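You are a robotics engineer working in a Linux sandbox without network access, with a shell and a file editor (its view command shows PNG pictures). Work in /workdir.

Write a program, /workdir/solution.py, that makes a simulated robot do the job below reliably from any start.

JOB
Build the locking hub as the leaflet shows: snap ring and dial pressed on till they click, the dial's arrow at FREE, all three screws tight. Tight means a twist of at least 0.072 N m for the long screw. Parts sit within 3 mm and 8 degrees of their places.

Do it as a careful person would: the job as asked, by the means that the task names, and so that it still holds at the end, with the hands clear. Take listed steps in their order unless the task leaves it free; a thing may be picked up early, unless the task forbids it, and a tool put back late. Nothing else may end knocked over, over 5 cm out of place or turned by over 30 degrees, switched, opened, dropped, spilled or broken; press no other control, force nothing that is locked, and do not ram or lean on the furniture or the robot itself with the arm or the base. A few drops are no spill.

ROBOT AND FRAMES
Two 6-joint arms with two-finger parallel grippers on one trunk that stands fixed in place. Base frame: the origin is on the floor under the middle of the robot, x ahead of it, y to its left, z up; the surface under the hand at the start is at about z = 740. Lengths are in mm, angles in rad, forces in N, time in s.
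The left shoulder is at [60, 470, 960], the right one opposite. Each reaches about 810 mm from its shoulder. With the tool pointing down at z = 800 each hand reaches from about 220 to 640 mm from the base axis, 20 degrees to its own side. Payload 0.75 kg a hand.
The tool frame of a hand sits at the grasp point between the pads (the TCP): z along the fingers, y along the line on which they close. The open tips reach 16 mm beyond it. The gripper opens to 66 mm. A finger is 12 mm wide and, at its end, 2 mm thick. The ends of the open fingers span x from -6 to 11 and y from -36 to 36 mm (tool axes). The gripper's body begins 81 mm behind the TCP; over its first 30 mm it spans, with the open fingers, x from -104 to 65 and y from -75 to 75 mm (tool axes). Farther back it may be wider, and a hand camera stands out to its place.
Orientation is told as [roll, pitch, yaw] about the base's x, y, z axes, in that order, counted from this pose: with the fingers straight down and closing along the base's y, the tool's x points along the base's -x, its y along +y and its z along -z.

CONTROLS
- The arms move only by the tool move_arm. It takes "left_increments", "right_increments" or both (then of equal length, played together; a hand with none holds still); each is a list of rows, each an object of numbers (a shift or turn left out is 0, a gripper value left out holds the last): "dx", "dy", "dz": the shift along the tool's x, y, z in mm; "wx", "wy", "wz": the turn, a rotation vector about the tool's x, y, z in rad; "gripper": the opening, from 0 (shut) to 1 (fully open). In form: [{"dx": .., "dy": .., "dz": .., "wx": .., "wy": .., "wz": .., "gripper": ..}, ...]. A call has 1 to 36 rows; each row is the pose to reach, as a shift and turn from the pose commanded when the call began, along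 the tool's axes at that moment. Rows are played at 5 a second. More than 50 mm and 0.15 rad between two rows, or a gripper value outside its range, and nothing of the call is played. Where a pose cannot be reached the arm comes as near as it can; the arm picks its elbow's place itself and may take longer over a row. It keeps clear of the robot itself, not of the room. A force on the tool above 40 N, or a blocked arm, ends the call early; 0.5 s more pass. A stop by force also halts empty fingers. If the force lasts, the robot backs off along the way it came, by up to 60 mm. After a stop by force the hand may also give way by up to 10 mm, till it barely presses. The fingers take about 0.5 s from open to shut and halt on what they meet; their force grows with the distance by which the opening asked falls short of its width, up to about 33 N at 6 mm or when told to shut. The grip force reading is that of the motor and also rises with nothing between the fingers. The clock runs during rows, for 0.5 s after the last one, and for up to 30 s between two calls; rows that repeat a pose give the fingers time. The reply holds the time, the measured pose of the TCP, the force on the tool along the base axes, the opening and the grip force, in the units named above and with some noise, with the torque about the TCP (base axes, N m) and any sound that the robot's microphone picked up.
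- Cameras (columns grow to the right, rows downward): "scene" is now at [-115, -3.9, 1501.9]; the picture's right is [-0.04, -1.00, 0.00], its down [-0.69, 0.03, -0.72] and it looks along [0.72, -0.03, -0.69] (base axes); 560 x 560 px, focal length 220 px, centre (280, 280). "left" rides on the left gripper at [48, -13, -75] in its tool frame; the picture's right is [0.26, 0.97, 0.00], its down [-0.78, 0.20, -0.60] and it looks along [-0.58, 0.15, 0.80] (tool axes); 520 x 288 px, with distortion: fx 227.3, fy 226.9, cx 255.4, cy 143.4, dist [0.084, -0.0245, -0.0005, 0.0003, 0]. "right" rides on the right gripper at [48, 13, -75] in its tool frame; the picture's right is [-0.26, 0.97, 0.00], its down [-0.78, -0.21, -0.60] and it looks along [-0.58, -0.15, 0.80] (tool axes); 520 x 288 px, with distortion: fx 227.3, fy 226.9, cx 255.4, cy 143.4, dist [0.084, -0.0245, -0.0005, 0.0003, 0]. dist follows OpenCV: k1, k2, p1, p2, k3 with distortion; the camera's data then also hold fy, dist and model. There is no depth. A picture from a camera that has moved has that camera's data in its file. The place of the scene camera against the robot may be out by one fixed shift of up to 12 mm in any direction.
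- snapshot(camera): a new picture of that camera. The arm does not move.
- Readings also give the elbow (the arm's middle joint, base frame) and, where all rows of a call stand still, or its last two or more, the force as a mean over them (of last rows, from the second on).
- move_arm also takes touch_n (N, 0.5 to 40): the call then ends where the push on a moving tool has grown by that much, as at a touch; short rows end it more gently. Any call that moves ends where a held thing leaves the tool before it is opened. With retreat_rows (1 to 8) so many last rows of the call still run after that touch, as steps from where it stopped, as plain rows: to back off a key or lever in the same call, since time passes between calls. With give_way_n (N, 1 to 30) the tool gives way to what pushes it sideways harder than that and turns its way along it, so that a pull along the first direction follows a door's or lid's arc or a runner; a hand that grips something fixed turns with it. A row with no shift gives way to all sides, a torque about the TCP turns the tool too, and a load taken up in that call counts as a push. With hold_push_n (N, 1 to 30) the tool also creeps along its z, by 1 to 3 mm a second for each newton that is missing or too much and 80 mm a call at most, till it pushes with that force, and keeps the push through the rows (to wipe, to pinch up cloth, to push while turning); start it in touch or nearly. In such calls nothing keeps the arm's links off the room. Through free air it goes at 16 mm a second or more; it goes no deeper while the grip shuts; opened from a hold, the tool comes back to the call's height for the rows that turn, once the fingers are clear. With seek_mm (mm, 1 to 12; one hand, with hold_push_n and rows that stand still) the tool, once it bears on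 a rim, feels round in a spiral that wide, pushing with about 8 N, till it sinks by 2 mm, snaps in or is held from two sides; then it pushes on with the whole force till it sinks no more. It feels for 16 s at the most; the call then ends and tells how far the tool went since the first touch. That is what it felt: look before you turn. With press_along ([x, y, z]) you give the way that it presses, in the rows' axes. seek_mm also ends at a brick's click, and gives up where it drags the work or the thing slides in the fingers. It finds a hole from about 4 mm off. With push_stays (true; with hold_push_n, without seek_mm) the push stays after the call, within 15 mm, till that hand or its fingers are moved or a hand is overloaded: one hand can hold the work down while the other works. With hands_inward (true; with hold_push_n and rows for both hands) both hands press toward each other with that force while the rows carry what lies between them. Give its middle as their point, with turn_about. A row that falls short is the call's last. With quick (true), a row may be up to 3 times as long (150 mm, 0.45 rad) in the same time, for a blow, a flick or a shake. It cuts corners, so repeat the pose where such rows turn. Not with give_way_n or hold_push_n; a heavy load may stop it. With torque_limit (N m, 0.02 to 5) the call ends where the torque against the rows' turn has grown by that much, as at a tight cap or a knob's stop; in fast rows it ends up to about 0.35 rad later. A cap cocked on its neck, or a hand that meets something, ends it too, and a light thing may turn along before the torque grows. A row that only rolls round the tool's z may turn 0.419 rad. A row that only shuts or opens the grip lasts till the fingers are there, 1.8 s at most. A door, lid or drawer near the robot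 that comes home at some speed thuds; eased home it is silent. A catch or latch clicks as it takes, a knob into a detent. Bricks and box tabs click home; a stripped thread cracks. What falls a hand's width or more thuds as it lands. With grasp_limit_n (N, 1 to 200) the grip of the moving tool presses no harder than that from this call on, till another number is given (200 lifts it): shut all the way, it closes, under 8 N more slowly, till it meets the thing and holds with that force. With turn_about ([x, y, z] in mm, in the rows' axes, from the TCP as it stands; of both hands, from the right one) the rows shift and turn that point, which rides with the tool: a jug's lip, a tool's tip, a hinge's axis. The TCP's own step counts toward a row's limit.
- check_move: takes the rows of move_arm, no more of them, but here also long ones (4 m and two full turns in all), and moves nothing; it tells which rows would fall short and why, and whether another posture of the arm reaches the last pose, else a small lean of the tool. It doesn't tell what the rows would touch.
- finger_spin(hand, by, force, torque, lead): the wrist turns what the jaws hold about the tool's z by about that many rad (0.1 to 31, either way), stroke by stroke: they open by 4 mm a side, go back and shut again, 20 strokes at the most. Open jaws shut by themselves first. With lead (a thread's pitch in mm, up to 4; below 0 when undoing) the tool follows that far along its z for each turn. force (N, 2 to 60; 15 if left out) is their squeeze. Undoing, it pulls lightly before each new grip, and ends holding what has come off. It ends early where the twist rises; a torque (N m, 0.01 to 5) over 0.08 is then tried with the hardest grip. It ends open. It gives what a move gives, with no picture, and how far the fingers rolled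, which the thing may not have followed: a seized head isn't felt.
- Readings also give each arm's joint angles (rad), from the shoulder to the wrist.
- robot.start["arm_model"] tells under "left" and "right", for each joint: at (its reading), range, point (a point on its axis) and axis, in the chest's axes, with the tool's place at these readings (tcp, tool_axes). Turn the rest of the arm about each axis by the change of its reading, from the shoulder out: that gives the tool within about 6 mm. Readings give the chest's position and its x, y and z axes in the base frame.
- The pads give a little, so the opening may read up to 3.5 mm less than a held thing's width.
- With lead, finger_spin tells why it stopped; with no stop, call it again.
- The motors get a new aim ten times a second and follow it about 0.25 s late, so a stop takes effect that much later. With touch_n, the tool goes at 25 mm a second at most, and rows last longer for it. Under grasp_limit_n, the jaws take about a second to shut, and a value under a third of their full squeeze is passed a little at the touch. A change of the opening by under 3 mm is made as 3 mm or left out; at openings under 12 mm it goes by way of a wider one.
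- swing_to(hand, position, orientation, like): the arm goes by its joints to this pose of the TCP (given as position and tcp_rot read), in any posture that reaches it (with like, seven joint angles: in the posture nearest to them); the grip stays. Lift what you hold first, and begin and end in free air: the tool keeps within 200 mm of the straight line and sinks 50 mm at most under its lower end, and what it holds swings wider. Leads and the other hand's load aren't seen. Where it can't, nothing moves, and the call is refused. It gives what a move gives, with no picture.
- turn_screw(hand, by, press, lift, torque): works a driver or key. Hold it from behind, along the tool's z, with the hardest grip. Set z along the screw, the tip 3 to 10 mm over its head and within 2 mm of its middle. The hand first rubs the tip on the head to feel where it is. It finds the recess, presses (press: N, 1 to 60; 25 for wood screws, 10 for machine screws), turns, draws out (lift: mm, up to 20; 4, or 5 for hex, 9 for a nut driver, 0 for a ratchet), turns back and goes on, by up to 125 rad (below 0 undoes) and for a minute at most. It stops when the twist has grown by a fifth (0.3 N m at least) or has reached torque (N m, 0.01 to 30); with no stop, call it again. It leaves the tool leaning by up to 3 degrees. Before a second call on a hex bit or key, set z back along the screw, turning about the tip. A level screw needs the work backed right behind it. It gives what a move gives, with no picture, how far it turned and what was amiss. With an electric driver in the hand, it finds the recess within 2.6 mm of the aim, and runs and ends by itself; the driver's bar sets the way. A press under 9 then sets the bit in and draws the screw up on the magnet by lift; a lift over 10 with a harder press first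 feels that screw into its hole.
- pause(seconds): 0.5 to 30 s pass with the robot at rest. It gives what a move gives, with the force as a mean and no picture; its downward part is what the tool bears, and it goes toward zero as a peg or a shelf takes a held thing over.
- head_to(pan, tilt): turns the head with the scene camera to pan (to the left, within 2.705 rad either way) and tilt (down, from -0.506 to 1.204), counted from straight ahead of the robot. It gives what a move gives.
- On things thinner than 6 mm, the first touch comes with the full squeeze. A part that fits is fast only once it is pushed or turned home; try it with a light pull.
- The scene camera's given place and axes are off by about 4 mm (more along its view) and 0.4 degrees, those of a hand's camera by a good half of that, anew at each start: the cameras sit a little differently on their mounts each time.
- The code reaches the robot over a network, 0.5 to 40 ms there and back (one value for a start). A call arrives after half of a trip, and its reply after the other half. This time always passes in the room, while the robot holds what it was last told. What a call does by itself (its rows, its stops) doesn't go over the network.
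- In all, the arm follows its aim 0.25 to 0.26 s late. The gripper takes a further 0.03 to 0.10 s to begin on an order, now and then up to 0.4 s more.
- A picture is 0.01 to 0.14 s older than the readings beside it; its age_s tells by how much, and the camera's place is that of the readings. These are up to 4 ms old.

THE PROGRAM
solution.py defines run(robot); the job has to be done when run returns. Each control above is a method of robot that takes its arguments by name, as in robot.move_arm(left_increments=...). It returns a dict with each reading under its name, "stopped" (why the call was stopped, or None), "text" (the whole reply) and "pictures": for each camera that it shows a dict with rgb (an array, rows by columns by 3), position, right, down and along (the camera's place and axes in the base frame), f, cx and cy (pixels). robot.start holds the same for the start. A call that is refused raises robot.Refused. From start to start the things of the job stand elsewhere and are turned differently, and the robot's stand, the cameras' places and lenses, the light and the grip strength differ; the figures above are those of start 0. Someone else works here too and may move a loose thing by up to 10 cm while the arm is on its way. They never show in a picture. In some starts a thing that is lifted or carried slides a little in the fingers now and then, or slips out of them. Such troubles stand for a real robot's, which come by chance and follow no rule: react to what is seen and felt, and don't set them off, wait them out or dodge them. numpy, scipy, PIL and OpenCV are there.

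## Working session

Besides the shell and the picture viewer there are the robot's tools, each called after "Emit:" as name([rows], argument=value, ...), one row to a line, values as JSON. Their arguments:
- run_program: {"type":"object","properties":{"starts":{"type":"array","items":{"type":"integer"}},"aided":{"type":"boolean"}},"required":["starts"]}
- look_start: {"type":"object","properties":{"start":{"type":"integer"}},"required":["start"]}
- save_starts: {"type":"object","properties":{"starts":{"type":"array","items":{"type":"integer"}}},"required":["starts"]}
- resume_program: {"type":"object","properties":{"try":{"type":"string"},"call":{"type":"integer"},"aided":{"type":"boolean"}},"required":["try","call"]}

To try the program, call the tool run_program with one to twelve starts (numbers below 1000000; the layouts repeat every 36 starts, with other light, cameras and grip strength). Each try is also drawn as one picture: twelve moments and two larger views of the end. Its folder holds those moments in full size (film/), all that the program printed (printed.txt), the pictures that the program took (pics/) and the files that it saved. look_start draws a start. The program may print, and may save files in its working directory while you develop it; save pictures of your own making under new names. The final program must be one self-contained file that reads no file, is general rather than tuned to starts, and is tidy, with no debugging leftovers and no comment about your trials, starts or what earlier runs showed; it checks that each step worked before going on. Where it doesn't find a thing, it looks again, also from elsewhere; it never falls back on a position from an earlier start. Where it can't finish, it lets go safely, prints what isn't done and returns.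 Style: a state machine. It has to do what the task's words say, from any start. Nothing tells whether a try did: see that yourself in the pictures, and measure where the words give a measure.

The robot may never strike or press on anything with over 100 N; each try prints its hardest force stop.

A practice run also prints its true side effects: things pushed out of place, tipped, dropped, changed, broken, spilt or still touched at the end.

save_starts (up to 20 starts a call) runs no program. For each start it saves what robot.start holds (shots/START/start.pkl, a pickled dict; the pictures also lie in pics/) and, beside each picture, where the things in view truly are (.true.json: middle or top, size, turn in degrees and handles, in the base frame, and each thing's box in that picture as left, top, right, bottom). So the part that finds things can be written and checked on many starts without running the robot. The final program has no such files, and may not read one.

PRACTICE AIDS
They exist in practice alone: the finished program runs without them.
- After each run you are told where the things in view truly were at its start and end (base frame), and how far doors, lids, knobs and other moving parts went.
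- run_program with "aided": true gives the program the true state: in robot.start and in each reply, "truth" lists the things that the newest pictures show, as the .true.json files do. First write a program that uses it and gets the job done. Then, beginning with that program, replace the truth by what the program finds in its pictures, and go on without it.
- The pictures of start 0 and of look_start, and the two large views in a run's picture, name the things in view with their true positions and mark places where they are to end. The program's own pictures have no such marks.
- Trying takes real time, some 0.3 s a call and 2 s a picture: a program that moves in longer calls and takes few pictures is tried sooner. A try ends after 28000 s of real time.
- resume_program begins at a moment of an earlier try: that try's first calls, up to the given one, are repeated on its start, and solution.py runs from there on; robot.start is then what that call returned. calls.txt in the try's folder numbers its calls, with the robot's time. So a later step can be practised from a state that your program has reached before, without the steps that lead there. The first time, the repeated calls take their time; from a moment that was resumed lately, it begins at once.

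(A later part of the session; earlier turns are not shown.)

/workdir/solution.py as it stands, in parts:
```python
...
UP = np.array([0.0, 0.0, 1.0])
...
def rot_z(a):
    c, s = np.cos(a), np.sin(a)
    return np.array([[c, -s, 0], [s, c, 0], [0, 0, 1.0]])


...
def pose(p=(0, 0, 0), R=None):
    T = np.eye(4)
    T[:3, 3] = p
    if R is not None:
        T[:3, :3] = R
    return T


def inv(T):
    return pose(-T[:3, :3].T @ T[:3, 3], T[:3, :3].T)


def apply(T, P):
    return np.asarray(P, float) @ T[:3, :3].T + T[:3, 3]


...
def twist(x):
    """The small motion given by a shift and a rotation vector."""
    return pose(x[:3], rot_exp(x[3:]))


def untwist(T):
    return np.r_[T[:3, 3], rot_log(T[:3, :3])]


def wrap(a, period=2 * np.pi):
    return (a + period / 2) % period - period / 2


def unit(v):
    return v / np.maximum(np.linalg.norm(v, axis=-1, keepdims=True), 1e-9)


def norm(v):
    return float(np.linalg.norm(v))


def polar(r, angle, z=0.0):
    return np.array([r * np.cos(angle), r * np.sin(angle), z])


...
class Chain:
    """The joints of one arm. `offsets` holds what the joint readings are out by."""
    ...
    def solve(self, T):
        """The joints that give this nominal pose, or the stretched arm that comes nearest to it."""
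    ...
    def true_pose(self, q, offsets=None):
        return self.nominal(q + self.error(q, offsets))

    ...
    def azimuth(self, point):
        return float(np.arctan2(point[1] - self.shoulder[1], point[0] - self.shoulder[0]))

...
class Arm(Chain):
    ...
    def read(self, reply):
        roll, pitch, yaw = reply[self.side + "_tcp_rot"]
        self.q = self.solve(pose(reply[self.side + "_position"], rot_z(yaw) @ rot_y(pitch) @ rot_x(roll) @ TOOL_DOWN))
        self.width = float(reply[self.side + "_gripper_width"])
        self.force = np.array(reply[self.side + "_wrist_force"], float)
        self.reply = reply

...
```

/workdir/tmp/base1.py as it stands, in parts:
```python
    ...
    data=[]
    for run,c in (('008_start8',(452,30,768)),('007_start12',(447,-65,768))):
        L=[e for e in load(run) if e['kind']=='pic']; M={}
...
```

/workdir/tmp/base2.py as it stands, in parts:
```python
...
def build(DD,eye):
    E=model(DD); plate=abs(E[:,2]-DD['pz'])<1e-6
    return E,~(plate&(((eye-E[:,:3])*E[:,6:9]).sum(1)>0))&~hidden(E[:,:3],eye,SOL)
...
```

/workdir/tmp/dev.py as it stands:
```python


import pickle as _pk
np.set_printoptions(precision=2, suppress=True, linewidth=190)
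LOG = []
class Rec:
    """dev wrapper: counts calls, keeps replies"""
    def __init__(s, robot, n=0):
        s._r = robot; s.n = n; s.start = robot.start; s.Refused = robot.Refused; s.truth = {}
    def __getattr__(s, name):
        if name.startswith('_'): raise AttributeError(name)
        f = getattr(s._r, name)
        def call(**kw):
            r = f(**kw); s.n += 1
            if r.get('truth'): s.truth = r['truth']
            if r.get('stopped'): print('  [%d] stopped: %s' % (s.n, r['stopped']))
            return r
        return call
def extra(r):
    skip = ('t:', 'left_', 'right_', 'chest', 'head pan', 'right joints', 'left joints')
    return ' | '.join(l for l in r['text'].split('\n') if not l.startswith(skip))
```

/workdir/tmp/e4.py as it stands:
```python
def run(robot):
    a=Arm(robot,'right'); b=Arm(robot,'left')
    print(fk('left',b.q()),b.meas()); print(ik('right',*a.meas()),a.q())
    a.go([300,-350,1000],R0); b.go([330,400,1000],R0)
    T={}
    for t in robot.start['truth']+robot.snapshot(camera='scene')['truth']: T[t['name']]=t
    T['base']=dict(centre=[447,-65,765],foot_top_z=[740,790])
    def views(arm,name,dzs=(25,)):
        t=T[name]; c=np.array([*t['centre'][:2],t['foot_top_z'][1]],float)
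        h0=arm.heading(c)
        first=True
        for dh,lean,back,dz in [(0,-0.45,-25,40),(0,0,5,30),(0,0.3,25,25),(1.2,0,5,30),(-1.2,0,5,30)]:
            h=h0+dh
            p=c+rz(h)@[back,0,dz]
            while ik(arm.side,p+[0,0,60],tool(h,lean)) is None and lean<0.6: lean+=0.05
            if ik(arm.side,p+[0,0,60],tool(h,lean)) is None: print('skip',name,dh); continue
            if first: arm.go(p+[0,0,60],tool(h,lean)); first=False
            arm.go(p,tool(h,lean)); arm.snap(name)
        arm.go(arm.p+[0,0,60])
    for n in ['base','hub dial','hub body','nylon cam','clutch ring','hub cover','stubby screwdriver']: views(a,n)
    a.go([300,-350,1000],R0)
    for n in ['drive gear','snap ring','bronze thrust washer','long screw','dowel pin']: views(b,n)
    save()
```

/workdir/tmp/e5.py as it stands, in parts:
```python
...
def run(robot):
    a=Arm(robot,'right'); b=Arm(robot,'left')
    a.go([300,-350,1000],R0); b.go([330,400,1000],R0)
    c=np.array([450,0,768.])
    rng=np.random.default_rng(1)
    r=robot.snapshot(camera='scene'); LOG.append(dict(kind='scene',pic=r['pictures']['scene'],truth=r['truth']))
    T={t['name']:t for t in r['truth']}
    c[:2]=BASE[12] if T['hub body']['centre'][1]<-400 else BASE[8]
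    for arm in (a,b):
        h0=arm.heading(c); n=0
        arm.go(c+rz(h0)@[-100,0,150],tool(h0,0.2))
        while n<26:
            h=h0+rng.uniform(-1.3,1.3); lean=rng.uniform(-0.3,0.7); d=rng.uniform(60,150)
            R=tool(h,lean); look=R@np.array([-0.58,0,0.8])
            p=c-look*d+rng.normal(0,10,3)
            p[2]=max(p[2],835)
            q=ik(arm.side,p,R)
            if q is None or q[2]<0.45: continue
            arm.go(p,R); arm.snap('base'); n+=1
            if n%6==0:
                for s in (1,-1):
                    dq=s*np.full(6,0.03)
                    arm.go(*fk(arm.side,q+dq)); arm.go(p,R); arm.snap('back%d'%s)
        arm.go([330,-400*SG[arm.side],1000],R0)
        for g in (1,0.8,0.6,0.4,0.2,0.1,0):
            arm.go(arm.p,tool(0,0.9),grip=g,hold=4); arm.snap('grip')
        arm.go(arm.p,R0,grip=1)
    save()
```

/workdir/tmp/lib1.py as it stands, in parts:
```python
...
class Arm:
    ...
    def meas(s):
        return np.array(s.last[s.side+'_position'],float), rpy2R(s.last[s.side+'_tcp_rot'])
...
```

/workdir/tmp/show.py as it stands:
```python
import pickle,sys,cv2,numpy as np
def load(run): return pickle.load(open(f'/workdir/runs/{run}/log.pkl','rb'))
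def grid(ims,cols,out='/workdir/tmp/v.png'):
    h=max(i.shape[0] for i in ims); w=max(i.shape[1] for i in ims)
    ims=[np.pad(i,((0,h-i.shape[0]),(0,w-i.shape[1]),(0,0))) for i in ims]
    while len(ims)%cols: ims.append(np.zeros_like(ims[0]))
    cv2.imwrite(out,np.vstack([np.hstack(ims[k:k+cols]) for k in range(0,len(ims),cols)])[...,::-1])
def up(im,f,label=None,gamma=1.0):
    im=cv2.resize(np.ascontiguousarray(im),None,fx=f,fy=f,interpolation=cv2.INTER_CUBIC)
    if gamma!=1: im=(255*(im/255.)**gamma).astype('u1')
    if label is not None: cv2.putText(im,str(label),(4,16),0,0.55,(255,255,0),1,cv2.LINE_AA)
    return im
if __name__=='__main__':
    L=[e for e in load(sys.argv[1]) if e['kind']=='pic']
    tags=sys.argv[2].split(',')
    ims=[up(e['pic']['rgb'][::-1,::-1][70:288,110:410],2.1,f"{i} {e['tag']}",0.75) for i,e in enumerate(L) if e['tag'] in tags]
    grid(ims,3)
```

```bash
cd /workdir
cat > src/d_camera.py <<'E'


# ---------------------------------------------------------------- pictures

LIGHT = np.array([1.0, 1.0, 1.0]) / 3
DARK = -LIGHT
RED = np.array([1.0, -0.5, -0.5])
GREEN = np.array([-0.5, 1.0, -0.5])
YELLOW = np.array([0.5, 0.5, -1.0])
BLUE = np.array([-1.0, 0.0, 1.0])
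ANY = np.zeros(3)

FINGER = np.array([[8.3, 0.75, 18.2], [-1.5, 0.3, 17.0], [-23.6, 6.3, -45.0], [17.1, 19.1, -25.0]])
FINGER_HULLS = [
    np.vstack([FINGER, [[-34, 9, -75], [20.5, 26, -42], [18, 7, -36], [20, 34, -70]]]),
    np.array([[18, 7, -36], [25, 8, -46], [28, 9, -56], [27, 10, -66], [18, 26, -36], [25, 26, -46],
              [28, 27, -56], [27, 28, -66], [0, 10, -75], [0, 30, -75]], float)]


def nominal_mount(sign):
    """A hand camera's place in the tool frame, as drawn."""
    along = unit(np.array([-0.577, -0.1535 * sign, 0.802]))
    right = np.array([-0.2565 * sign, 0.9665, 0.0])
    right = unit(right - along * (right @ along))
    return pose([47.7, 12.6 * sign, -74.8], np.column_stack([right, np.cross(along, right), along]))


def on_fingers(points, width):
    """Points of one finger, put on both fingers at this opening."""
    return [(points + [0, width / 2, 0]) * [1, side, 1] for side in (1, -1)]


class Picture:
    """One picture with its lens, the camera's place, and the pixels that something near hides."""

    def __init__(self, data, place=None):
        self.rgb = data["rgb"].astype(np.float32)
        self.tones = 60 * np.log(self.rgb + 25)
        self.focal = np.array([data["f"], data.get("fy", data["f"])])
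        self.centre = np.array([data["cx"], data["cy"]])
        self.dist = np.asarray(data.get("dist", np.zeros(5)), float)
        self.blocked = np.zeros(self.rgb.shape[:2], np.uint8)
        if place is None:
            u, _, vt = np.linalg.svd(np.column_stack([data["right"], data["down"], data["along"]]))
            place = pose(data["position"], u @ vt)
        self.place = place

    def pixels(self, P):
        """Where points in the camera's frame are seen."""
        z = np.maximum(P[..., 2], 1.0)
        x, y = np.clip(P[..., 0] / z, -1.6, 1.6), np.clip(P[..., 1] / z, -1.6, 1.6)
        k1, k2, p1, p2, k3 = self.dist
        r = x * x + y * y
        g = 1 + np.minimum(r, 2.0) * (k1 + np.minimum(r, 2.0) * (k2 + r * k3))
        u = x * g + 2 * p1 * x * y + p2 * (r + 2 * x * x)
        v = y * g + p1 * (r + 2 * y * y) + 2 * p2 * x * y
        return np.stack([u, v], -1) * self.focal + self.centre

    def project(self, P):
        return self.pixels(apply(inv(self.place), P))

    def rays(self, uv):
        K = np.array([[self.focal[0], 0, self.centre[0]], [0, self.focal[1], self.centre[1]], [0, 0, 1]])
        xy = cv2.undistortPoints(np.asarray(uv, float).reshape(-1, 1, 2), K, self.dist).reshape(-1, 2)
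        return unit(np.c_[xy, np.ones(len(xy))]) @ self.place[:3, :3].T

    def clear(self, uv):
        rows, cols = self.blocked.shape
        u, v = np.round(uv[..., 0]).astype(int), np.round(uv[..., 1]).astype(int)
        inside = (u > 2) & (u < cols - 3) & (v > 2) & (v < rows - 3)
        return inside & (self.blocked[np.clip(v, 0, rows - 1), np.clip(u, 0, cols - 1)] == 0)

    def block(self, points, margin=3):
        """Marks what the hull of these points hides."""
        a, b = np.triu_indices(len(points), 1)
        dense = np.vstack([points[a] + t * (points[b] - points[a]) for t in (0, 0.25, 0.5, 0.75, 1)])
        hull = cv2.convexHull(np.round(self.project(dense)).astype(np.int32))
        cv2.fillConvexPoly(self.blocked, hull, 1)
        cv2.polylines(self.blocked, [hull], True, 1, 2 * margin)


def sample(image, uv):
    uv = uv.astype(np.float32)
    return cv2.remap(image, uv[..., 0], uv[..., 1], cv2.INTER_LINEAR, borderMode=cv2.BORDER_REPLICATE)


# ---------------------------------------------------------------- shapes and their fitting
#
# An edge sample is a row of four vectors: its point, the direction of the edge, the direction that
# leads off the face that it bounds, and the tone by which that face stands out from what is beside it.

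def circle(radius, z, tone, centre=(0, 0), hole=False, gaps=()):
    n = int(np.clip(2.6 * radius, 16, 110))
    angles = np.arange(n) * 2 * np.pi / n
    for middle, half in gaps:
        angles = angles[abs(wrap(angles - middle)) > half]
    out = np.c_[np.cos(angles), np.sin(angles), 0 * angles]
    return np.c_[out * radius + [centre[0], centre[1], z], np.cross(UP, out), -out if hole else out,
                 np.tile(tone, (len(out), 1))]


def segment(a, b, out, tone, n):
    a, b = np.array(a, float), np.array(b, float)
    t = (np.arange(n)[:, None] + 0.5) / n
    return np.c_[a + t * (b - a), np.tile(np.r_[unit(b - a), out, tone], (n, 1))]


def polyline(corners, z, tone, step=1.5, hole=False):
    """Edges through corners that run anticlockwise round a face, or round a hole in it."""
    corners = np.c_[np.array(corners, float)[:, :2], np.full(len(corners), z)]
    return np.vstack([segment(a + 0.08 * (b - a), b + 0.08 * (a - b), unit(np.cross(b - a, -UP if hole else UP)),
                              tone, max(3, int(norm(b - a) / step))) for a, b in zip(corners, corners[1:])])


def turned(edges, angle):
    return np.c_[np.hstack([edges[:, k:k + 3] @ rot_z(angle).T for k in (0, 3, 6)]), edges[:, 9:]]


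def tube(outer, z0, z1, inner=0.0, centre=(0, 0)):
    return np.array([centre[0], centre[1], outer, inner, z0, z1], float)


class Shape:
    """A thing's edges, the tubes that hide them, and the round walls whose outline shows."""

    def __init__(self, edges, tubes=(), walls=()):
        self.edges, self.tubes, self.walls = np.vstack(edges), list(tubes), list(walls)

    def outline(self, eye):
        edges = [self.edges]
        for radius, z0, z1, tone in self.walls:
            spread = np.arccos(min(radius / max(norm(eye[:2]), 1e-6), 1.0))
            for angle in np.arctan2(eye[1], eye[0]) + np.array([spread, -spread]) if spread > 0.5 else ():
                edges.append(segment(polar(radius, angle, z0), polar(radius, angle, z1), polar(1, angle), tone,
                                     int(max(4, z1 - z0))))
        edges = np.vstack(edges)
        sight = edges[:, None, :3] + unit(eye - edges[:, :3])[:, None] * np.arange(1.0, 9.0, 0.2)[:, None] ** 2
        hidden = np.zeros(len(edges), bool)
        for x, y, outer, inner, z0, z1 in self.tubes:
            r = np.hypot(sight[..., 0] - x, sight[..., 1] - y)
            hidden |= ((r < outer) & (r >= inner) & (sight[..., 2] > z0) & (sight[..., 2] < z1)).any(1)
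        return edges[~hidden]


def find_edges(picture, T, edges, reach):
    """Looks across each edge sample for its step in tone. T is the shape's pose in the camera's frame."""
    P = apply(T, edges[:, :3])
    uv = picture.pixels(P)
    along = unit(picture.pixels(P + 0.1 * edges[:, 3:6] @ T[:3, :3].T) - uv)
    across = np.c_[along[:, 1], -along[:, 0]]
    off_face = picture.pixels(P + 0.1 * edges[:, 6:9] @ T[:3, :3].T) - uv
    across *= np.where((off_face * across).sum(1) < 0, -1, 1)[:, None]
    steps = np.arange(-reach - 1.5, reach + 1.51, 0.5)
    line = uv[:, None] + steps[:, None] * across[:, None]
    profile = sum(sample(picture.tones, line + k * along[:, None]) for k in (-0.8, 0, 0.8)) / 3
    slope = 2 * ndimage.gaussian_filter1d(profile, 1.2, axis=1, order=1, mode="nearest")
    unsigned = np.sqrt((slope @ LIGHT) ** 2 + 0.6 * (slope @ BLUE) ** 2)
    strength = np.where(edges[:, 9:].any(1)[:, None], -np.einsum("nsc,nc->ns", slope, edges[:, 9:]), unsigned)
    middle = strength[:, 1:-1]
    peaks = (middle >= strength[:, :-2]) & (middle > strength[:, 2:]) & (middle > 1.5) & picture.clear(line[:, 1:-1])
    merit = np.where(peaks, np.sqrt(abs(middle)) * np.exp(-0.5 * (steps[1:-1] / (0.9 * reach)) ** 2), 0)
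    rows, best = np.arange(len(uv)), merit.argmax(1) + 1
    before, peak, after = (strength[rows, best + k] for k in (-1, 0, 1))
    offset = steps[best] + 0.25 * (before - after) / np.minimum(before - 2 * peak + after, -1e-6)
    seen = picture.clear(uv) & (P[:, 2] > 10)
    found = seen & (merit.max(1) > 0)
    return uv + across * np.where(found, offset, 0)[:, None], across, np.where(found, np.minimum(peak / 7, 1), 0), seen


class Fit:
    """Fits a shape's pose to pictures, starting from a guess whose doubt (mm and rad, own axes) is given."""

    def __init__(self, shape, pictures, guess, doubt, reaches=(8, 5, 3, 2), start=None):
        prior = np.diag(1 / np.square(doubt)) if np.ndim(doubt) == 1 else np.linalg.inv(doubt)
        self.shape, self.pose = shape, guess if start is None else start
        for reach in reaches:
            matches, self.seen = [], 0
            for picture in pictures:
                T = inv(picture.place) @ self.pose
                edges = shape.outline(inv(T)[:3, 3])
                if len(edges):
                    target, across, weight, seen = find_edges(picture, T, edges, reach)
                    keep = weight > 0
                    matches.append((picture, edges[keep, :3], target[keep], across[keep], weight[keep]))
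                    self.seen += int(seen.sum())
            for k in range(4):
                self.information, pull, self.merit = np.zeros((6, 6)), np.zeros(6), 0.0
                for match in matches:
                    self.add(*match, max(0.5, 0.35 * reach * 0.7 ** k))
                    pull += self.pull
                away = untwist(inv(guess) @ self.pose)
                self.pose = self.pose @ twist(np.linalg.solve(self.information + prior, pull - prior @ away))
        self.covariance = np.linalg.inv(self.information + prior)
        self.score = self.merit / max(self.seen, 20)

    def add(self, picture, points, target, across, weight, scale):
        T = inv(picture.place) @ self.pose
        P = apply(T, points)
        miss = ((target - picture.pixels(P)) * across).sum(1)
        gain = across * picture.focal / P[:, 2:]
        push = np.c_[gain, -(gain * P[:, :2]).sum(1) / P[:, 2]] @ T[:3, :3]
        J = np.c_[push, np.cross(points, push)]
        trust = weight / (1 + (miss / scale) ** 2) ** 2
        self.information += J.T @ (J * trust[:, None])
        self.pull = J.T @ (trust * miss)
        self.merit += float((np.sqrt(weight) / (1 + (miss / 1.0) ** 4)).sum())


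def best_fit(shape, pictures, guess, doubt, starts, reaches=(8, 5, 3, 2)):
    """The best of the fits that start from these small motions of the guess."""
    fits = [Fit(shape, pictures, guess, doubt, reaches, guess @ twist(np.array(s, float))) for s in starts]
    return max(fits, key=lambda fit: fit.score)


def fit_mount(data, sign, width):
    """A hand camera's true place on its hand, from the outline of the fingers."""
    near, far, back, outer = FINGER
    one = [(0.85 * near + 0.15 * far, 0.85 * far + 0.15 * near, [0, -1, 1], 8),
           (0.97 * far + 0.03 * back, back, [-1, -1, 0], 25), (0.95 * near + 0.05 * outer, outer, [1, 0, 0.3], 25)]
    edges = [segment(*on_fingers(np.array([a, b]), width)[k], np.array(out) * [1, side, 1], DARK, n)
             for a, b, out, n in one for k, side in enumerate((1, -1))]
    starts = [[x, y, 0, 0, 0, 0] for x, y in ((0, 0), (2, 0), (-2, 0), (0, 2), (0, -2))]
    picture = Picture(data, np.eye(4))
    fit = best_fit(Shape(edges), [picture], inv(nominal_mount(sign)), [3, 3, 3, 0.004, 0.004, 0.004], starts)
    return inv(fit.pose), fit.score
E
cat > tmp/dims.py <<'E'
import sys; sys.path.insert(0,'/workdir/tmp')
from show import *
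for f in ('a_math','b_kin','c_arm','d_camera'): exec(open(f'/workdir/src/{f}.py').read())
np.set_printoptions(precision=2,suppress=True,linewidth=190)
exec(open('/workdir/tmp/vdraw.py').read())
PI=np.pi
def holes(r,rad,z,tone,angs): return [circle(r,z,tone,polar(rad,a),hole=True) for a in angs]
SA=(0,np.radians(130),-np.radians(130)); DA=(PI/4,-PI/4)
def base(D):
    E=[circle(D['R'],0,ANY)]+holes(D['hs'],37.5,0,LIGHT,SA)+holes(D['hd'],37.5,0,LIGHT,DA)
    c=np.array([[1,1],[-1,1],[-1,-1],[1,-1],[1,1]])
    E.append(polyline(c*[D['px'],D['py']],D['pz'],ANY,step=4))
    E+=[circle(D['br'],D['bz'],LIGHT,k*[D['bx'],D['by']]) for k in c[:4]]
    E.append(circle(D['rt'],D['top'],ANY))
    return Shape(E,[tube(47.4,-22,-.3),tube(12,0,24),tube(8.5,0,29)])
def body(D):
    E=[circle(D['R'],34,LIGHT),circle(D['ri'],34,LIGHT,hole=True,gaps=((PI/2,.2),(-PI/2,.2)))]+holes(D['hs'],37.5,34,LIGHT,SA)+holes(D['hd'],37.5,34,LIGHT,DA)
    k=polyline([(31.5,-D['kw']),(D['kr'],-D['kw']),(D['kr'],D['kw']),(31.5,D['kw'])],34,LIGHT,hole=True)
    return Shape(E+[turned(k,PI/2),turned(k,-PI/2)])
def clutch(D):
    k=polyline([(30,-D['kw']),(D['kr'],-D['kw']),(D['kr'],D['kw']),(30,D['kw'])],14,LIGHT,step=1)
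    return Shape([circle(D['R'],14,LIGHT,gaps=((PI/2,.2),(-PI/2,.2))),turned(k,PI/2),turned(k,-PI/2)])
def cam(D):
    return Shape([circle(D['R'],D['t'],LIGHT),circle(D['rs'],26,ANY)],[tube(6.8,D['t'],25)],[(7,D['t']+2,24,ANY)])
def cover(D):
    return Shape([circle(D['R'],20,ANY),circle(D['ri'],20,ANY,hole=True)]+holes(D['hs'],37.5,20,LIGHT,SA)+[circle(D['rd'],20,GREEN,(0,D['yd'])),circle(D['rd'],20,RED,(0,-D['yd']))])
def dial(D):
    a=[(D['w'],D['y0']),(D['w'],D['y1']),(D['W'],D['y1']),(0,D['y2']),(-D['W'],D['y1']),(-D['w'],D['y1']),(-D['w'],D['y0']),(D['w'],D['y0'])]
    A=np.vstack([segment([*p,25],[*q,25],unit(np.cross(np.r_[np.subtract(q,p),0],UP)),LIGHT,n) for p,q,n in zip(a,a[1:],(16,3,9,9,3,16,3))])
    return Shape([circle(D['R'],D['t'],RED),A],[tube(6.5,D['t'],24.5,centre=(0,y)) for y in range(-18,19,6)])
def ring(D): return Shape([circle(D['R'],D['h'],ANY),circle(D['ri'],D['h'],LIGHT,hole=True)])
def gear(D):
    hx=[polar(D['rh'],k*PI/3+PI/6) for k in range(7)]
    return Shape([np.vstack([segment(a*.9+b*.1+[0,0,20],b*.9+a*.1+[0,0,20],-unit(a+b),LIGHT,8) for a,b in zip(hx,hx[1:])]),circle(D['R'],20,ANY)])
def adjust(pics,T,build,D,free,doubt,rounds=(4,3,2,2)):
    """per-picture pose (tied to T by doubt) + shared dims"""
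    Ts=[T.copy() for p in pics]
    for reach in rounds:
        sh=build(D); obs=[]
        for k,p in enumerate(pics):
            Ts[k]=Fit(sh,[p],T,doubt,(reach+2,reach),Ts[k]).pose
            Tc=inv(p.place)@Ts[k]; E=sh.edges; vis=sh.outline(inv(Tc)[:3,3]); m=np.array([(abs(vis[:,:3]-e[:3]).sum(1)<1e-6).any() for e in E])
            tg,n,w,seen=find_edges(p,Tc,E,reach); obs.append((tg,n,w*m))
        A=np.eye(len(free))*1e-1; g=np.zeros(len(free)); W0=np.diag(1/np.square(doubt))
        for p,Tk,(tg,n,w) in zip(pics,Ts,obs):
            f=lambda DD,TT: ((tg-p.project(apply(TT,build(DD).edges[:,:3])))*n).sum(1)
            r=f(D,Tk); Jp=np.array([(r-f(D,Tk@twist(e*1e-4)))/1e-4 for e in np.eye(6)]).T; Jd=np.array([(r-f({**D,k:D[k]+1e-5},Tk))/1e-5 for k in free]).T
            ww=w/(1+(r/.7)**2)**2; Hp=Jp.T@(Jp*ww[:,None])+W0; B=Jp.T@(Jd*ww[:,None]); gp=Jp.T@(ww*r)-W0@untwist(inv(T)@Tk)
            A+=Jd.T@(Jd*ww[:,None])-B.T@np.linalg.solve(Hp,B); g+=Jd.T@(ww*r)-B.T@np.linalg.solve(Hp,gp)
        for k,v in zip(free,np.linalg.solve(A,g)): D[k]=round(D[k]+v,3)+1e-4
        T=Fit(build(D),pics,T,[5,5,.3,.003,.003,.2],(3,2)).pose
    print({k:round(float(D[k]),2) for k in D},'dev',np.array([untwist(inv(T)@Tk)[:3] for Tk in Ts]).std(0))
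    return T,Ts
if __name__=='__main__':
    import lib1
    from scipy.optimize import least_squares
    L=[e for e in load('007_start12') if e['kind']=='pic']
    ch={s:Chain(s) for s in ('left','right')}; M={}
    for s in ch:
        e=[e for e in L if e['side']==s][0]; M[s],sc=fit_mount(e['pic'],ch[s].sign,e['width']); print(s,sc,untwist(inv(nominal_mount(ch[s].sign))@M[s]))
    def pic(e):
        c=ch[e['side']]; T=c.true_pose(c.solve(pose(*e['meas']))); p=Picture(e['pic'],T@M[e['side']])
        for H in FINGER_HULLS:
            for V in on_fingers(H,e['width']): p.block(apply(T,V))
        return p
    DB=dict(R=47.9,hs=2.5,hd=3.95,px=58.3,py=70.3,pz=-23,bx=46.1,by=58.1,bz=-18,br=4.9,top=32.8,rt=7.0)
    tr=lambda e,n: [t for t in e['truth'] if t['name']==n]
    def guess(e,n,dy=0):
        t=min(tr(e,n),key=lambda t:norm(np.array(t['centre'])-e['meas'][0])); return pose([*t['centre'][:2],t['foot_top_z'][0]],rot_z(np.radians(t['yaw'])+dy))
    J=dict(body=(10,'hub body',body,dict(R=44.5,ri=30.8,hs=3.3,hd=4.6,kw=4.2,kr=35.)),clutch=(20,'clutch ring',clutch,dict(R=29.2,kw=3.2,kr=33.3)),cam=(15,'nylon cam',cam,dict(R=26.7,t=6.,rs=6.5)),
      cover=(25,'hub cover',cover,dict(R=44.7,ri=8.,hs=3.,rd=3.,yd=30.)),dial=(5,'hub dial',dial,dict(R=26.3,t=7.,w=1.5,W=4.5,y0=-12.,y1=10.,y2=20.)),
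      snap=(40,'snap ring',ring,dict(R=13.8,ri=8.5,h=6)),washer=(45,'bronze thrust washer',ring,dict(R=18.8,ri=11.5,h=4)))
    ims=[]; meas={'left':[],'right':[]}
    starts=[[x,y,0,0,0,0] for x in (-6,0,6) for y in (-6,0,6)]
    for name,(i,tn,b,D) in list(J.items())+[('base',(0,None,base,DB))]:
        for e in L[i:i+5]:
            p=pic(e); best=None
            for dy in (0,PI/2,PI,-PI/2):
                G=guess(e,tn,dy) if tn else pose([447,-65,770],rot_z(dy))
                f=best_fit(b(D),[p],G,[8,8,5,.04,.04,.06],starts[::2] if dy else starts)
                if best is None or f.score>best[0].score+.01: best=f,dy,G
            f,dy,G=best; print(name,round(f.score,2),round(dy,2),untwist(inv(G)@f.pose))
            meas[e['side']].append((e,name,inv(p.place)@f.pose,f.information,G,f.score))
        ims.append(draw(p,f))
    grid(ims,4); pickle.dump((meas,M,J,DB) if 0 else ({s:[(L.index(e) if 0 else [k for k,x in enumerate(L) if x is e][0],*r) for e,*r in v] for s,v in meas.items()},M),open('tmp/dims.pkl','wb'))
E
cat > tmp/vdraw.py <<'E'
def draw(p,f,crop=150,z=3,label=None,shape=None,T=None):
    shape=shape or f.shape; T=f.pose if T is None else T
    E=shape.outline(apply(inv(T),p.place[:3,3])); uv=p.project(apply(T,E[:,:3])); ok=p.clear(uv)
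    im=cv2.resize((255*(p.rgb/255)**.75).astype('u1'),None,fx=z,fy=z,interpolation=cv2.INTER_CUBIC)
    for (u,v),o in zip((uv+.5)*z-.5,ok): cv2.circle(im,(int(round(u)),int(round(v))),1,(255,0,255) if o else (0,120,120),-1)
    c=(p.project(apply(T,E[:,:3].mean(0)))*z).astype(int); k=int(crop*z)
    x0=int(np.clip(c[0]-k//2,0,im.shape[1]-k)); y0=int(np.clip(c[1]-k//2,0,im.shape[0]-k))
    im=im[y0:y0+k,x0:x0+k][::-1,::-1].copy()
    if label is not None: cv2.putText(im,str(label),(4,16),0,0.5,(255,255,0),1,cv2.LINE_AA)
    return im
E
time python3 tmp/dims.py
```

```text
left 0.9863032729900266 [ 0.63 -1.93 -3.31  0.    0.   -0.  ]
right 0.9636810613745512 [ 0.58  1.35 -4.29 -0.   -0.    0.  ]
body 0.92 1.57 [-1.5  -5.97 -4.56 -0.08  0.01  0.03]
body 0.78 1.57 [ 1.09 -3.33 -1.51 -0.08 -0.01  0.02]
body 0.74 1.57 [ 3.95 -0.75  0.61 -0.05 -0.01  0.04]
body 0.8 1.57 [ 1.88 -3.75 -0.66 -0.05  0.    0.03]
body 0.8 1.57 [ 1.86 -3.74 -0.75 -0.06  0.    0.03]
clutch 1.0 1.57 [  5.21 -11.68  -5.79  -0.03   0.03   0.03]
clutch 0.96 1.57 [ 3.99 -8.74 -2.17 -0.05  0.03 -0.  ]
clutch 0.91 1.57 [ 7.36 -7.27  0.56 -0.01  0.01  0.03]
clutch 0.99 1.57 [ 4.33 -8.59 -0.94  0.    0.    0.04]
clutch 0.73 1.57 [ 5.3  -7.94  0.17  0.    0.03  0.01]
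cam 0.76 0 [0.97 8.25 5.7  0.01 0.06 0.  ]
cam 0.74 0 [ 0.39  4.66  8.17  0.04  0.04 -0.  ]
cam 0.7 0 [ 0.38  1.61  9.73  0.03  0.02 -0.  ]
cam 0.68 0 [ 0.05  5.77  8.04  0.04  0.04 -0.01]
cam 0.73 0 [-0.7   4.37  8.24  0.04  0.03  0.  ]
cover 0.88 1.57 [ 0.77 -6.19 -3.99 -0.01  0.06 -0.01]
cover 0.86 1.57 [ 1.85 -7.04 -1.39 -0.02  0.07 -0.01]
cover 0.85 1.57 [ 4.69 -6.58 -0.29 -0.02  0.06  0.01]
cover 0.86 1.57 [ 0.38 -7.28 -1.85 -0.01  0.07 -0.01]
cover 0.86 1.57 [ 1.88 -9.42 -0.48 -0.02  0.06 -0.01]
dial 0.91 1.57 [-4.13  6.77 -5.1   0.06 -0.04  0.02]
dial 0.9 1.57 [-7.07  4.74 -1.81  0.06 -0.03  0.02]
dial 0.38 1.57 [-8.23  7.37 -4.77 -0.03  0.14  0.03]
dial 0.84 1.57 [-6.63  5.12 -0.86  0.06 -0.03  0.02]
dial 0.89 1.57 [-6.7   5.5  -2.19  0.06 -0.03  0.02]
snap 0.87 0 [ 2.11  1.77 -3.78  0.    0.    0.  ]
snap 0.75 0 [ 1.39  0.98 -2.05 -0.   -0.   -0.  ]
snap 0.65 0 [ 1.07  0.37 -2.78  0.02  0.01  0.  ]
snap 0.75 3.14 [-1.51 -0.66 -1.26 -0.01 -0.   -0.  ]
snap 0.83 0 [ 1.87  0.58 -3.65  0.    0.    0.  ]
washer 0.78 0 [ 1.29  1.92 -2.43  0.   -0.01  0.  ]
washer 0.73 0 [-0.1   1.08 -0.74 -0.01  0.01  0.  ]
washer 0.68 0 [-0.2  -0.18 -1.09 -0.   -0.01 -0.  ]
washer 0.73 0 [ 0.39  0.72 -1.47 -0.    0.01 -0.  ]
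washer 0.77 0 [ 0.42  1.64 -0.29  0.01  0.02  0.  ]
base 0.9 0 [ 1.41 10.23 -4.27 -0.   -0.07 -0.  ]
base 0.86 0 [-1.57 10.25 -3.3   0.   -0.07  0.01]
base 0.25 0 [-6.31  7.82  0.86  0.   -0.02 -0.02]
base 0.86 0 [-0.78 10.26 -3.15  0.   -0.06  0.01]
base 0.87 0 [-1.   10.02 -3.36  0.   -0.07  0.01]
real	0m11.109s
user	0m11.040s
sys	0m0.136s
```

View /workdir/tmp/v.png

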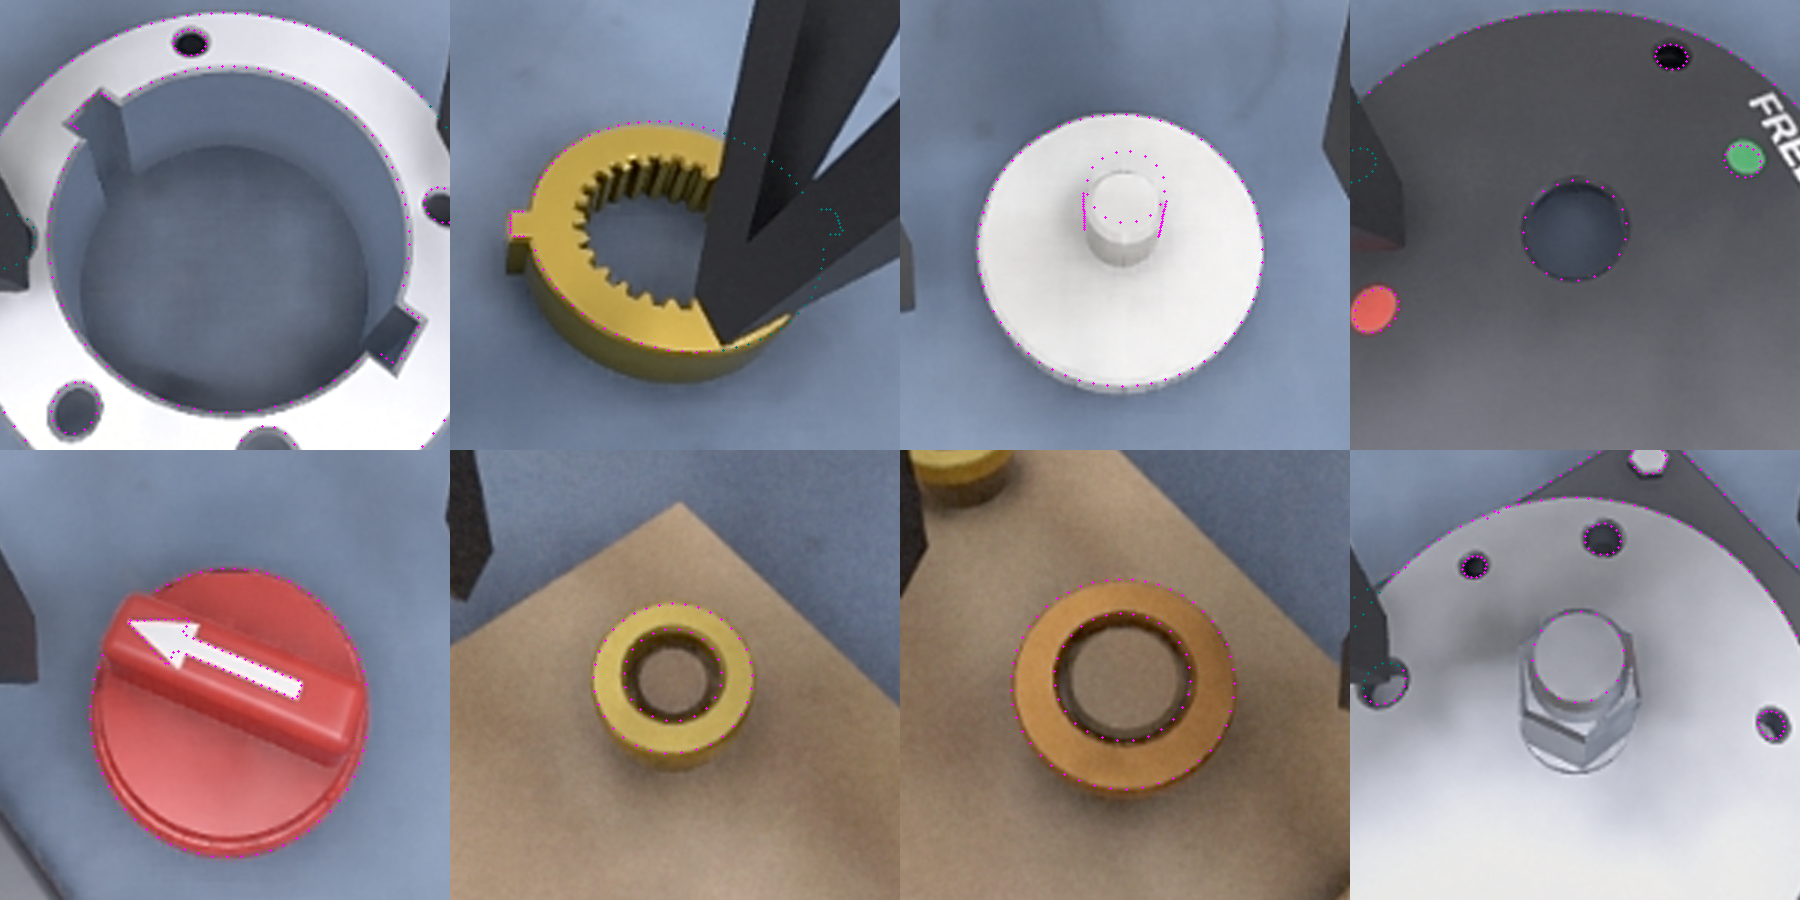

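```bash
cd /workdir; cat > tmp/dims2.py <<'E'
exec(open('/workdir/tmp/dims.py').read().split("if __name__")[0])
from scipy.optimize import least_squares
L=[e for e in load('007_start12') if e['kind']=='pic']
meas,M=pickle.load(open('tmp/dims.pkl','rb'))
ch={s:Chain(s) for s in ('left','right')}
ext={}
for s,c in ch.items():
    ob=[(c.solve(pose(*L[k]['meas'])),n,T,I,G) for k,n,T,I,G,sc in meas[s] if sc>.6 and n!='cam']
    names=sorted({o[1] for o in ob})
    def res(x):
        r=[]
        for q,n,T,I,G in ob:
            d=x[9+4*names.index(n):][:4]
            e=untwist(inv(G@twist(np.r_[d[:3],0,0,d[3]*.01]))@c.true_pose(q,x[:6]*.01)@pose(x[6:9])@M[s]@T)
            C=np.linalg.inv(I+np.diag([1e-3]*3+[1e-1]*3))*.3+np.diag(np.square([.3,.3,.5,.004,.004,.004]))
            r.append(np.linalg.solve(np.linalg.cholesky(C),e))
        pr=np.concatenate([[3,3,2,2] if n=='base' else [.4,.4,.3,1] for n in names])
        return np.r_[np.concatenate(r),x[:6]/[1,1,1,3,3,4],x[6:9]/1.5,x[9:]/pr]
    o=least_squares(res,np.zeros(9+4*len(names)),loss='soft_l1'); x=o.x
    print(s,x[:9],dict(zip(names,x[9:].reshape(-1,4))),np.sqrt(np.mean(o.fun**2))); c.offsets=x[:6]*.01; M[s]=pose(x[6:9])@M[s]
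def pic(e):
    c=ch[e['side']]; T=c.true_pose(c.solve(pose(*e['meas']))); p=Picture(e['pic'],T@M[e['side']])
    for H in FINGER_HULLS:
        for V in on_fingers(H,e['width']): p.block(apply(T,V))
    return p
def guess(e,n,dy=0):
    t=min([t for t in e['truth'] if t['name']==n],key=lambda t:norm(np.array(t['centre'])-e['meas'][0])); return pose([*t['centre'][:2],t['foot_top_z'][0]],rot_z(np.radians(t['yaw'])+dy))
if __name__=='__main__':
  DB=dict(R=47.9,hs=2.5,hd=3.95,px=58.3,py=70.3,pz=-23,bx=46.1,by=58.1,bz=-18,br=4.9,top=32.8,rt=7.0)
  J=dict(body=(10,'hub body',body,dict(R=44.5,ri=30.8,hs=3.3,hd=4.6,kw=4.2,kr=35.)),clutch=(20,'clutch ring',clutch,dict(R=29.2,kw=3.2,kr=33.3)),cam=(15,'nylon cam',cam,dict(R=26.7,t=12.,rs=6.5)),
      cover=(25,'hub cover',cover,dict(R=44.7,ri=8.,hs=3.,rd=3.,yd=30.)),dial=(5,'hub dial',dial,dict(R=26.3,t=7.,w=1.5,W=4.5,y0=-12.,y1=10.,y2=20.)),
      snap=(40,'snap ring',ring,dict(R=13.8,ri=8.5,h=6)),washer=(45,'bronze thrust washer',ring,dict(R=18.8,ri=11.5,h=4)),base=(0,None,base,DB))
  ims=[]
  for name,(i,tn,b,D) in J.items():
    P=[pic(e) for e in L[i:i+5]]; G=guess(L[i],tn,PI/2) if tn else pose([447,-65,770])
    f=Fit(b(D),P,G,[2,2,1,.005,.005,.03],(6,4,3,2)); print(name,round(f.score,2),untwist(inv(G)@f.pose))
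    T=f.pose.copy(); T[2,3]=G[2,3]
    T,Ts=adjust(P,T,b,D,[k for k in D if k!='h'],[.5,.5,.4,.004,.004,.005])
    ims.append(draw(P[1],None,shape=b(D),T=Ts[1]))
  grid(ims,4)
E
python3 tmp/dims2.py
```

```text
left [-0.24 -1.07  0.23  0.86  1.22 -0.63 -0.11 -0.15  2.16] {'snap': array([ 0.04, -0.02, -0.17,  0.01]), 'washer': array([-0.94,  0.02,  0.18, -0.03])} 0.6488293207678211
right [-3.11  1.08 -2.72  4.4   6.44 -2.51 -0.17  0.02  0.26] {'base': array([-2.62, -0.75, -1.05, -0.96]), 'body': array([-4.2 ,  0.1 ,  0.31, -0.48]), 'clutch': array([ 2.54, -1.89, -0.3 , -0.67]), 'cover': array([ 0.01,  5.12,  0.03, -1.7 ]), 'dial': array([-0.18, -0.18, -0.  , -0.74])} 2.231890004274204
body 0.51 [-3.92 -0.72 -0.17 -0.    0.    0.01]
{'R': 44.62, 'ri': 31.3, 'hs': 3.21, 'hd': 4.45, 'kw': 4.38, 'kr': 35.31} dev [0.23 0.75 0.34]
clutch 0.1 [-0.77  0.67 -0.07 -0.   -0.   -0.  ]
{'R': 29.04, 'kw': 3.12, 'kr': 33.3} dev [0.02 0.01 0.  ]
cam 0.54 [ 4.81 -4.23  1.39  0.   -0.   -0.  ]
{'R': 27.11, 't': 14.24, 'rs': 6.73} dev [0.09 0.11 0.13]
cover 0.24 [-1.24  1.76 -1.41  0.    0.    0.02]
{'R': 45.01, 'ri': 8.37, 'hs': 2.99, 'rd': 3.21, 'yd': 30.59} dev [0.4  0.5  0.23]
dial 0.83 [-0.32 -0.33  0.31  0.   -0.   -0.01]
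{'R': 26.2, 't': 6.82, 'w': 1.56, 'W': 4.48, 'y0': -12.25, 'y1': 7.7, 'y2': 20.09} dev [0.07 0.26 0.12]
snap 0.76 [ 0.02 -0.01 -0.2   0.   -0.    0.  ]
{'R': 13.66, 'ri': 9.02, 'h': 6.0} dev [0.17 0.06 0.07]
washer 0.71 [-0.13  0.88  0.05  0.    0.    0.  ]
{'R': 18.78, 'ri': 12.15, 'h': 4.0} dev [0.16 0.09 0.09]
base 0.84 [-2.64 -0.7  -0.75 -0.   -0.   -0.01]
{'R': 47.67, 'hs': 2.82, 'hd': 4.34, 'px': 58.16, 'py': 70.21, 'pz': -22.97, 'bx': 46.31, 'by': 58.34, 'bz': -18.31, 'br': 4.88, 'top': 32.96, 'rt': 7.0} dev [0.16 0.16 0.12]
```

```bash
cd /workdir; python3 - <<'E'
import sys; sys.path.insert(0,'tmp')
from show import *
np.set_printoptions(precision=2,suppress=True,linewidth=190)
L=[e for e in load('007_start12') if e['kind']=='pic']
for k in (0,1,5,6,7,8,10,11,13,15,16,20,21,25,26,40,41): print(k,L[k]['tag'],L[k]['q'])
E
sed -i "s/c.solve(pose(\*L\[k\]\['meas'\]))/rq(c,L[k])/; s/c.solve(pose(\*e\['meas'\]))/rq(c,e)/" tmp/dims2.py
sed -i "s/^ext={}/def rq(c,e):\n    q=c.solve(pose(*e['meas']))\n    if e['q'][4]<0: q=np.r_[q[:3],wrap(q[3]+np.pi),-q[4],wrap(q[5]+np.pi)]\n    return q/" tmp/dims2.py; python3 tmp/dims2.py
```

```text
0 base [0.81 1.03 0.65 0.   1.7  0.01]
1 base [ 0.81  0.95  0.89 -0.    1.33  0.  ]
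5 hub dial [0.68 0.83 1.18 0.01 1.57 0.  ]
6 hub dial [ 0.68  0.67  1.52  0.    0.98 -0.01]
7 hub dial [ 0.68  0.59  1.72  0.    0.56 -0.  ]
8 hub dial [ 0.68  0.62  1.56  0.    0.95 -1.19]
10 hub body [ 0.15  0.58  1.64  0.01  1.37 -0.01]
11 hub body [ 0.15  0.44  1.9   0.02  0.82 -0.02]
13 hub body [ 0.16  0.41  1.93  0.02  0.8  -1.2 ]
15 nylon cam [-0.23  0.36  2.1   0.02  1.13 -0.01]
16 nylon cam [-0.23  0.23  2.31  0.03  0.62 -0.03]
20 clutch ring [ 0.76  0.52  1.82  0.    1.23 -0.  ]
21 clutch ring [0.76 0.4  2.06 0.   0.7  0.  ]
25 hub cover [0.51 1.18 0.49 0.01 1.58 0.  ]
26 hub cover [0.51 1.18 0.53 0.01 1.41 0.  ]
40 snap ring [ 0.97  0.81  1.2  -0.    1.57  0.  ]
41 snap ring [ 0.97  0.65  1.53 -0.    0.98  0.  ]
left [-0.24 -1.07  0.23  0.86  1.22 -0.63 -0.11 -0.15  2.16] {'snap': array([ 0.04, -0.02, -0.17,  0.01]), 'washer': array([-0.94,  0.02,  0.18, -0.03])} 0.6488293207678211
right [-3.11  1.08 -2.72  4.4   6.44 -2.51 -0.17  0.02  0.26] {'base': array([-2.62, -0.75, -1.05, -0.96]), 'body': array([-4.2 ,  0.1 ,  0.31, -0.48]), 'clutch': array([ 2.54, -1.89, -0.3 , -0.67]), 'cover': array([ 0.01,  5.12,  0.03, -1.7 ]), 'dial': array([-0.18, -0.18, -0.  , -0.74])} 2.231890004274204
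body 0.51 [-3.92 -0.72 -0.17 -0.    0.    0.01]
{'R': 44.62, 'ri': 31.3, 'hs': 3.21, 'hd': 4.45, 'kw': 4.38, 'kr': 35.31} dev [0.23 0.75 0.34]
clutch 0.1 [-0.77  0.67 -0.07 -0.   -0.   -0.  ]
{'R': 29.04, 'kw': 3.12, 'kr': 33.3} dev [0.02 0.01 0.  ]
cam 0.54 [ 4.81 -4.23  1.39  0.   -0.   -0.  ]
{'R': 27.11, 't': 14.24, 'rs': 6.73} dev [0.09 0.11 0.13]
cover 0.24 [-1.24  1.76 -1.41  0.    0.    0.02]
{'R': 45.01, 'ri': 8.37, 'hs': 2.99, 'rd': 3.21, 'yd': 30.59} dev [0.4  0.5  0.23]
dial 0.83 [-0.32 -0.33  0.31  0.   -0.   -0.01]
{'R': 26.2, 't': 6.82, 'w': 1.56, 'W': 4.48, 'y0': -12.25, 'y1': 7.7, 'y2': 20.09} dev [0.07 0.26 0.12]
snap 0.76 [ 0.02 -0.01 -0.2   0.   -0.    0.  ]
{'R': 13.66, 'ri': 9.02, 'h': 6.0} dev [0.17 0.06 0.07]
washer 0.71 [-0.13  0.88  0.05  0.    0.    0.  ]
{'R': 18.78, 'ri': 12.15, 'h': 4.0} dev [0.16 0.09 0.09]
base 0.84 [-2.64 -0.7  -0.75 -0.   -0.   -0.01]
{'R': 47.67, 'hs': 2.82, 'hd': 4.34, 'px': 58.16, 'py': 70.21, 'pz': -22.97, 'bx': 46.31, 'by': 58.34, 'bz': -18.31, 'br': 4.88, 'top': 32.96, 'rt': 7.0} dev [0.16 0.16 0.12]
```

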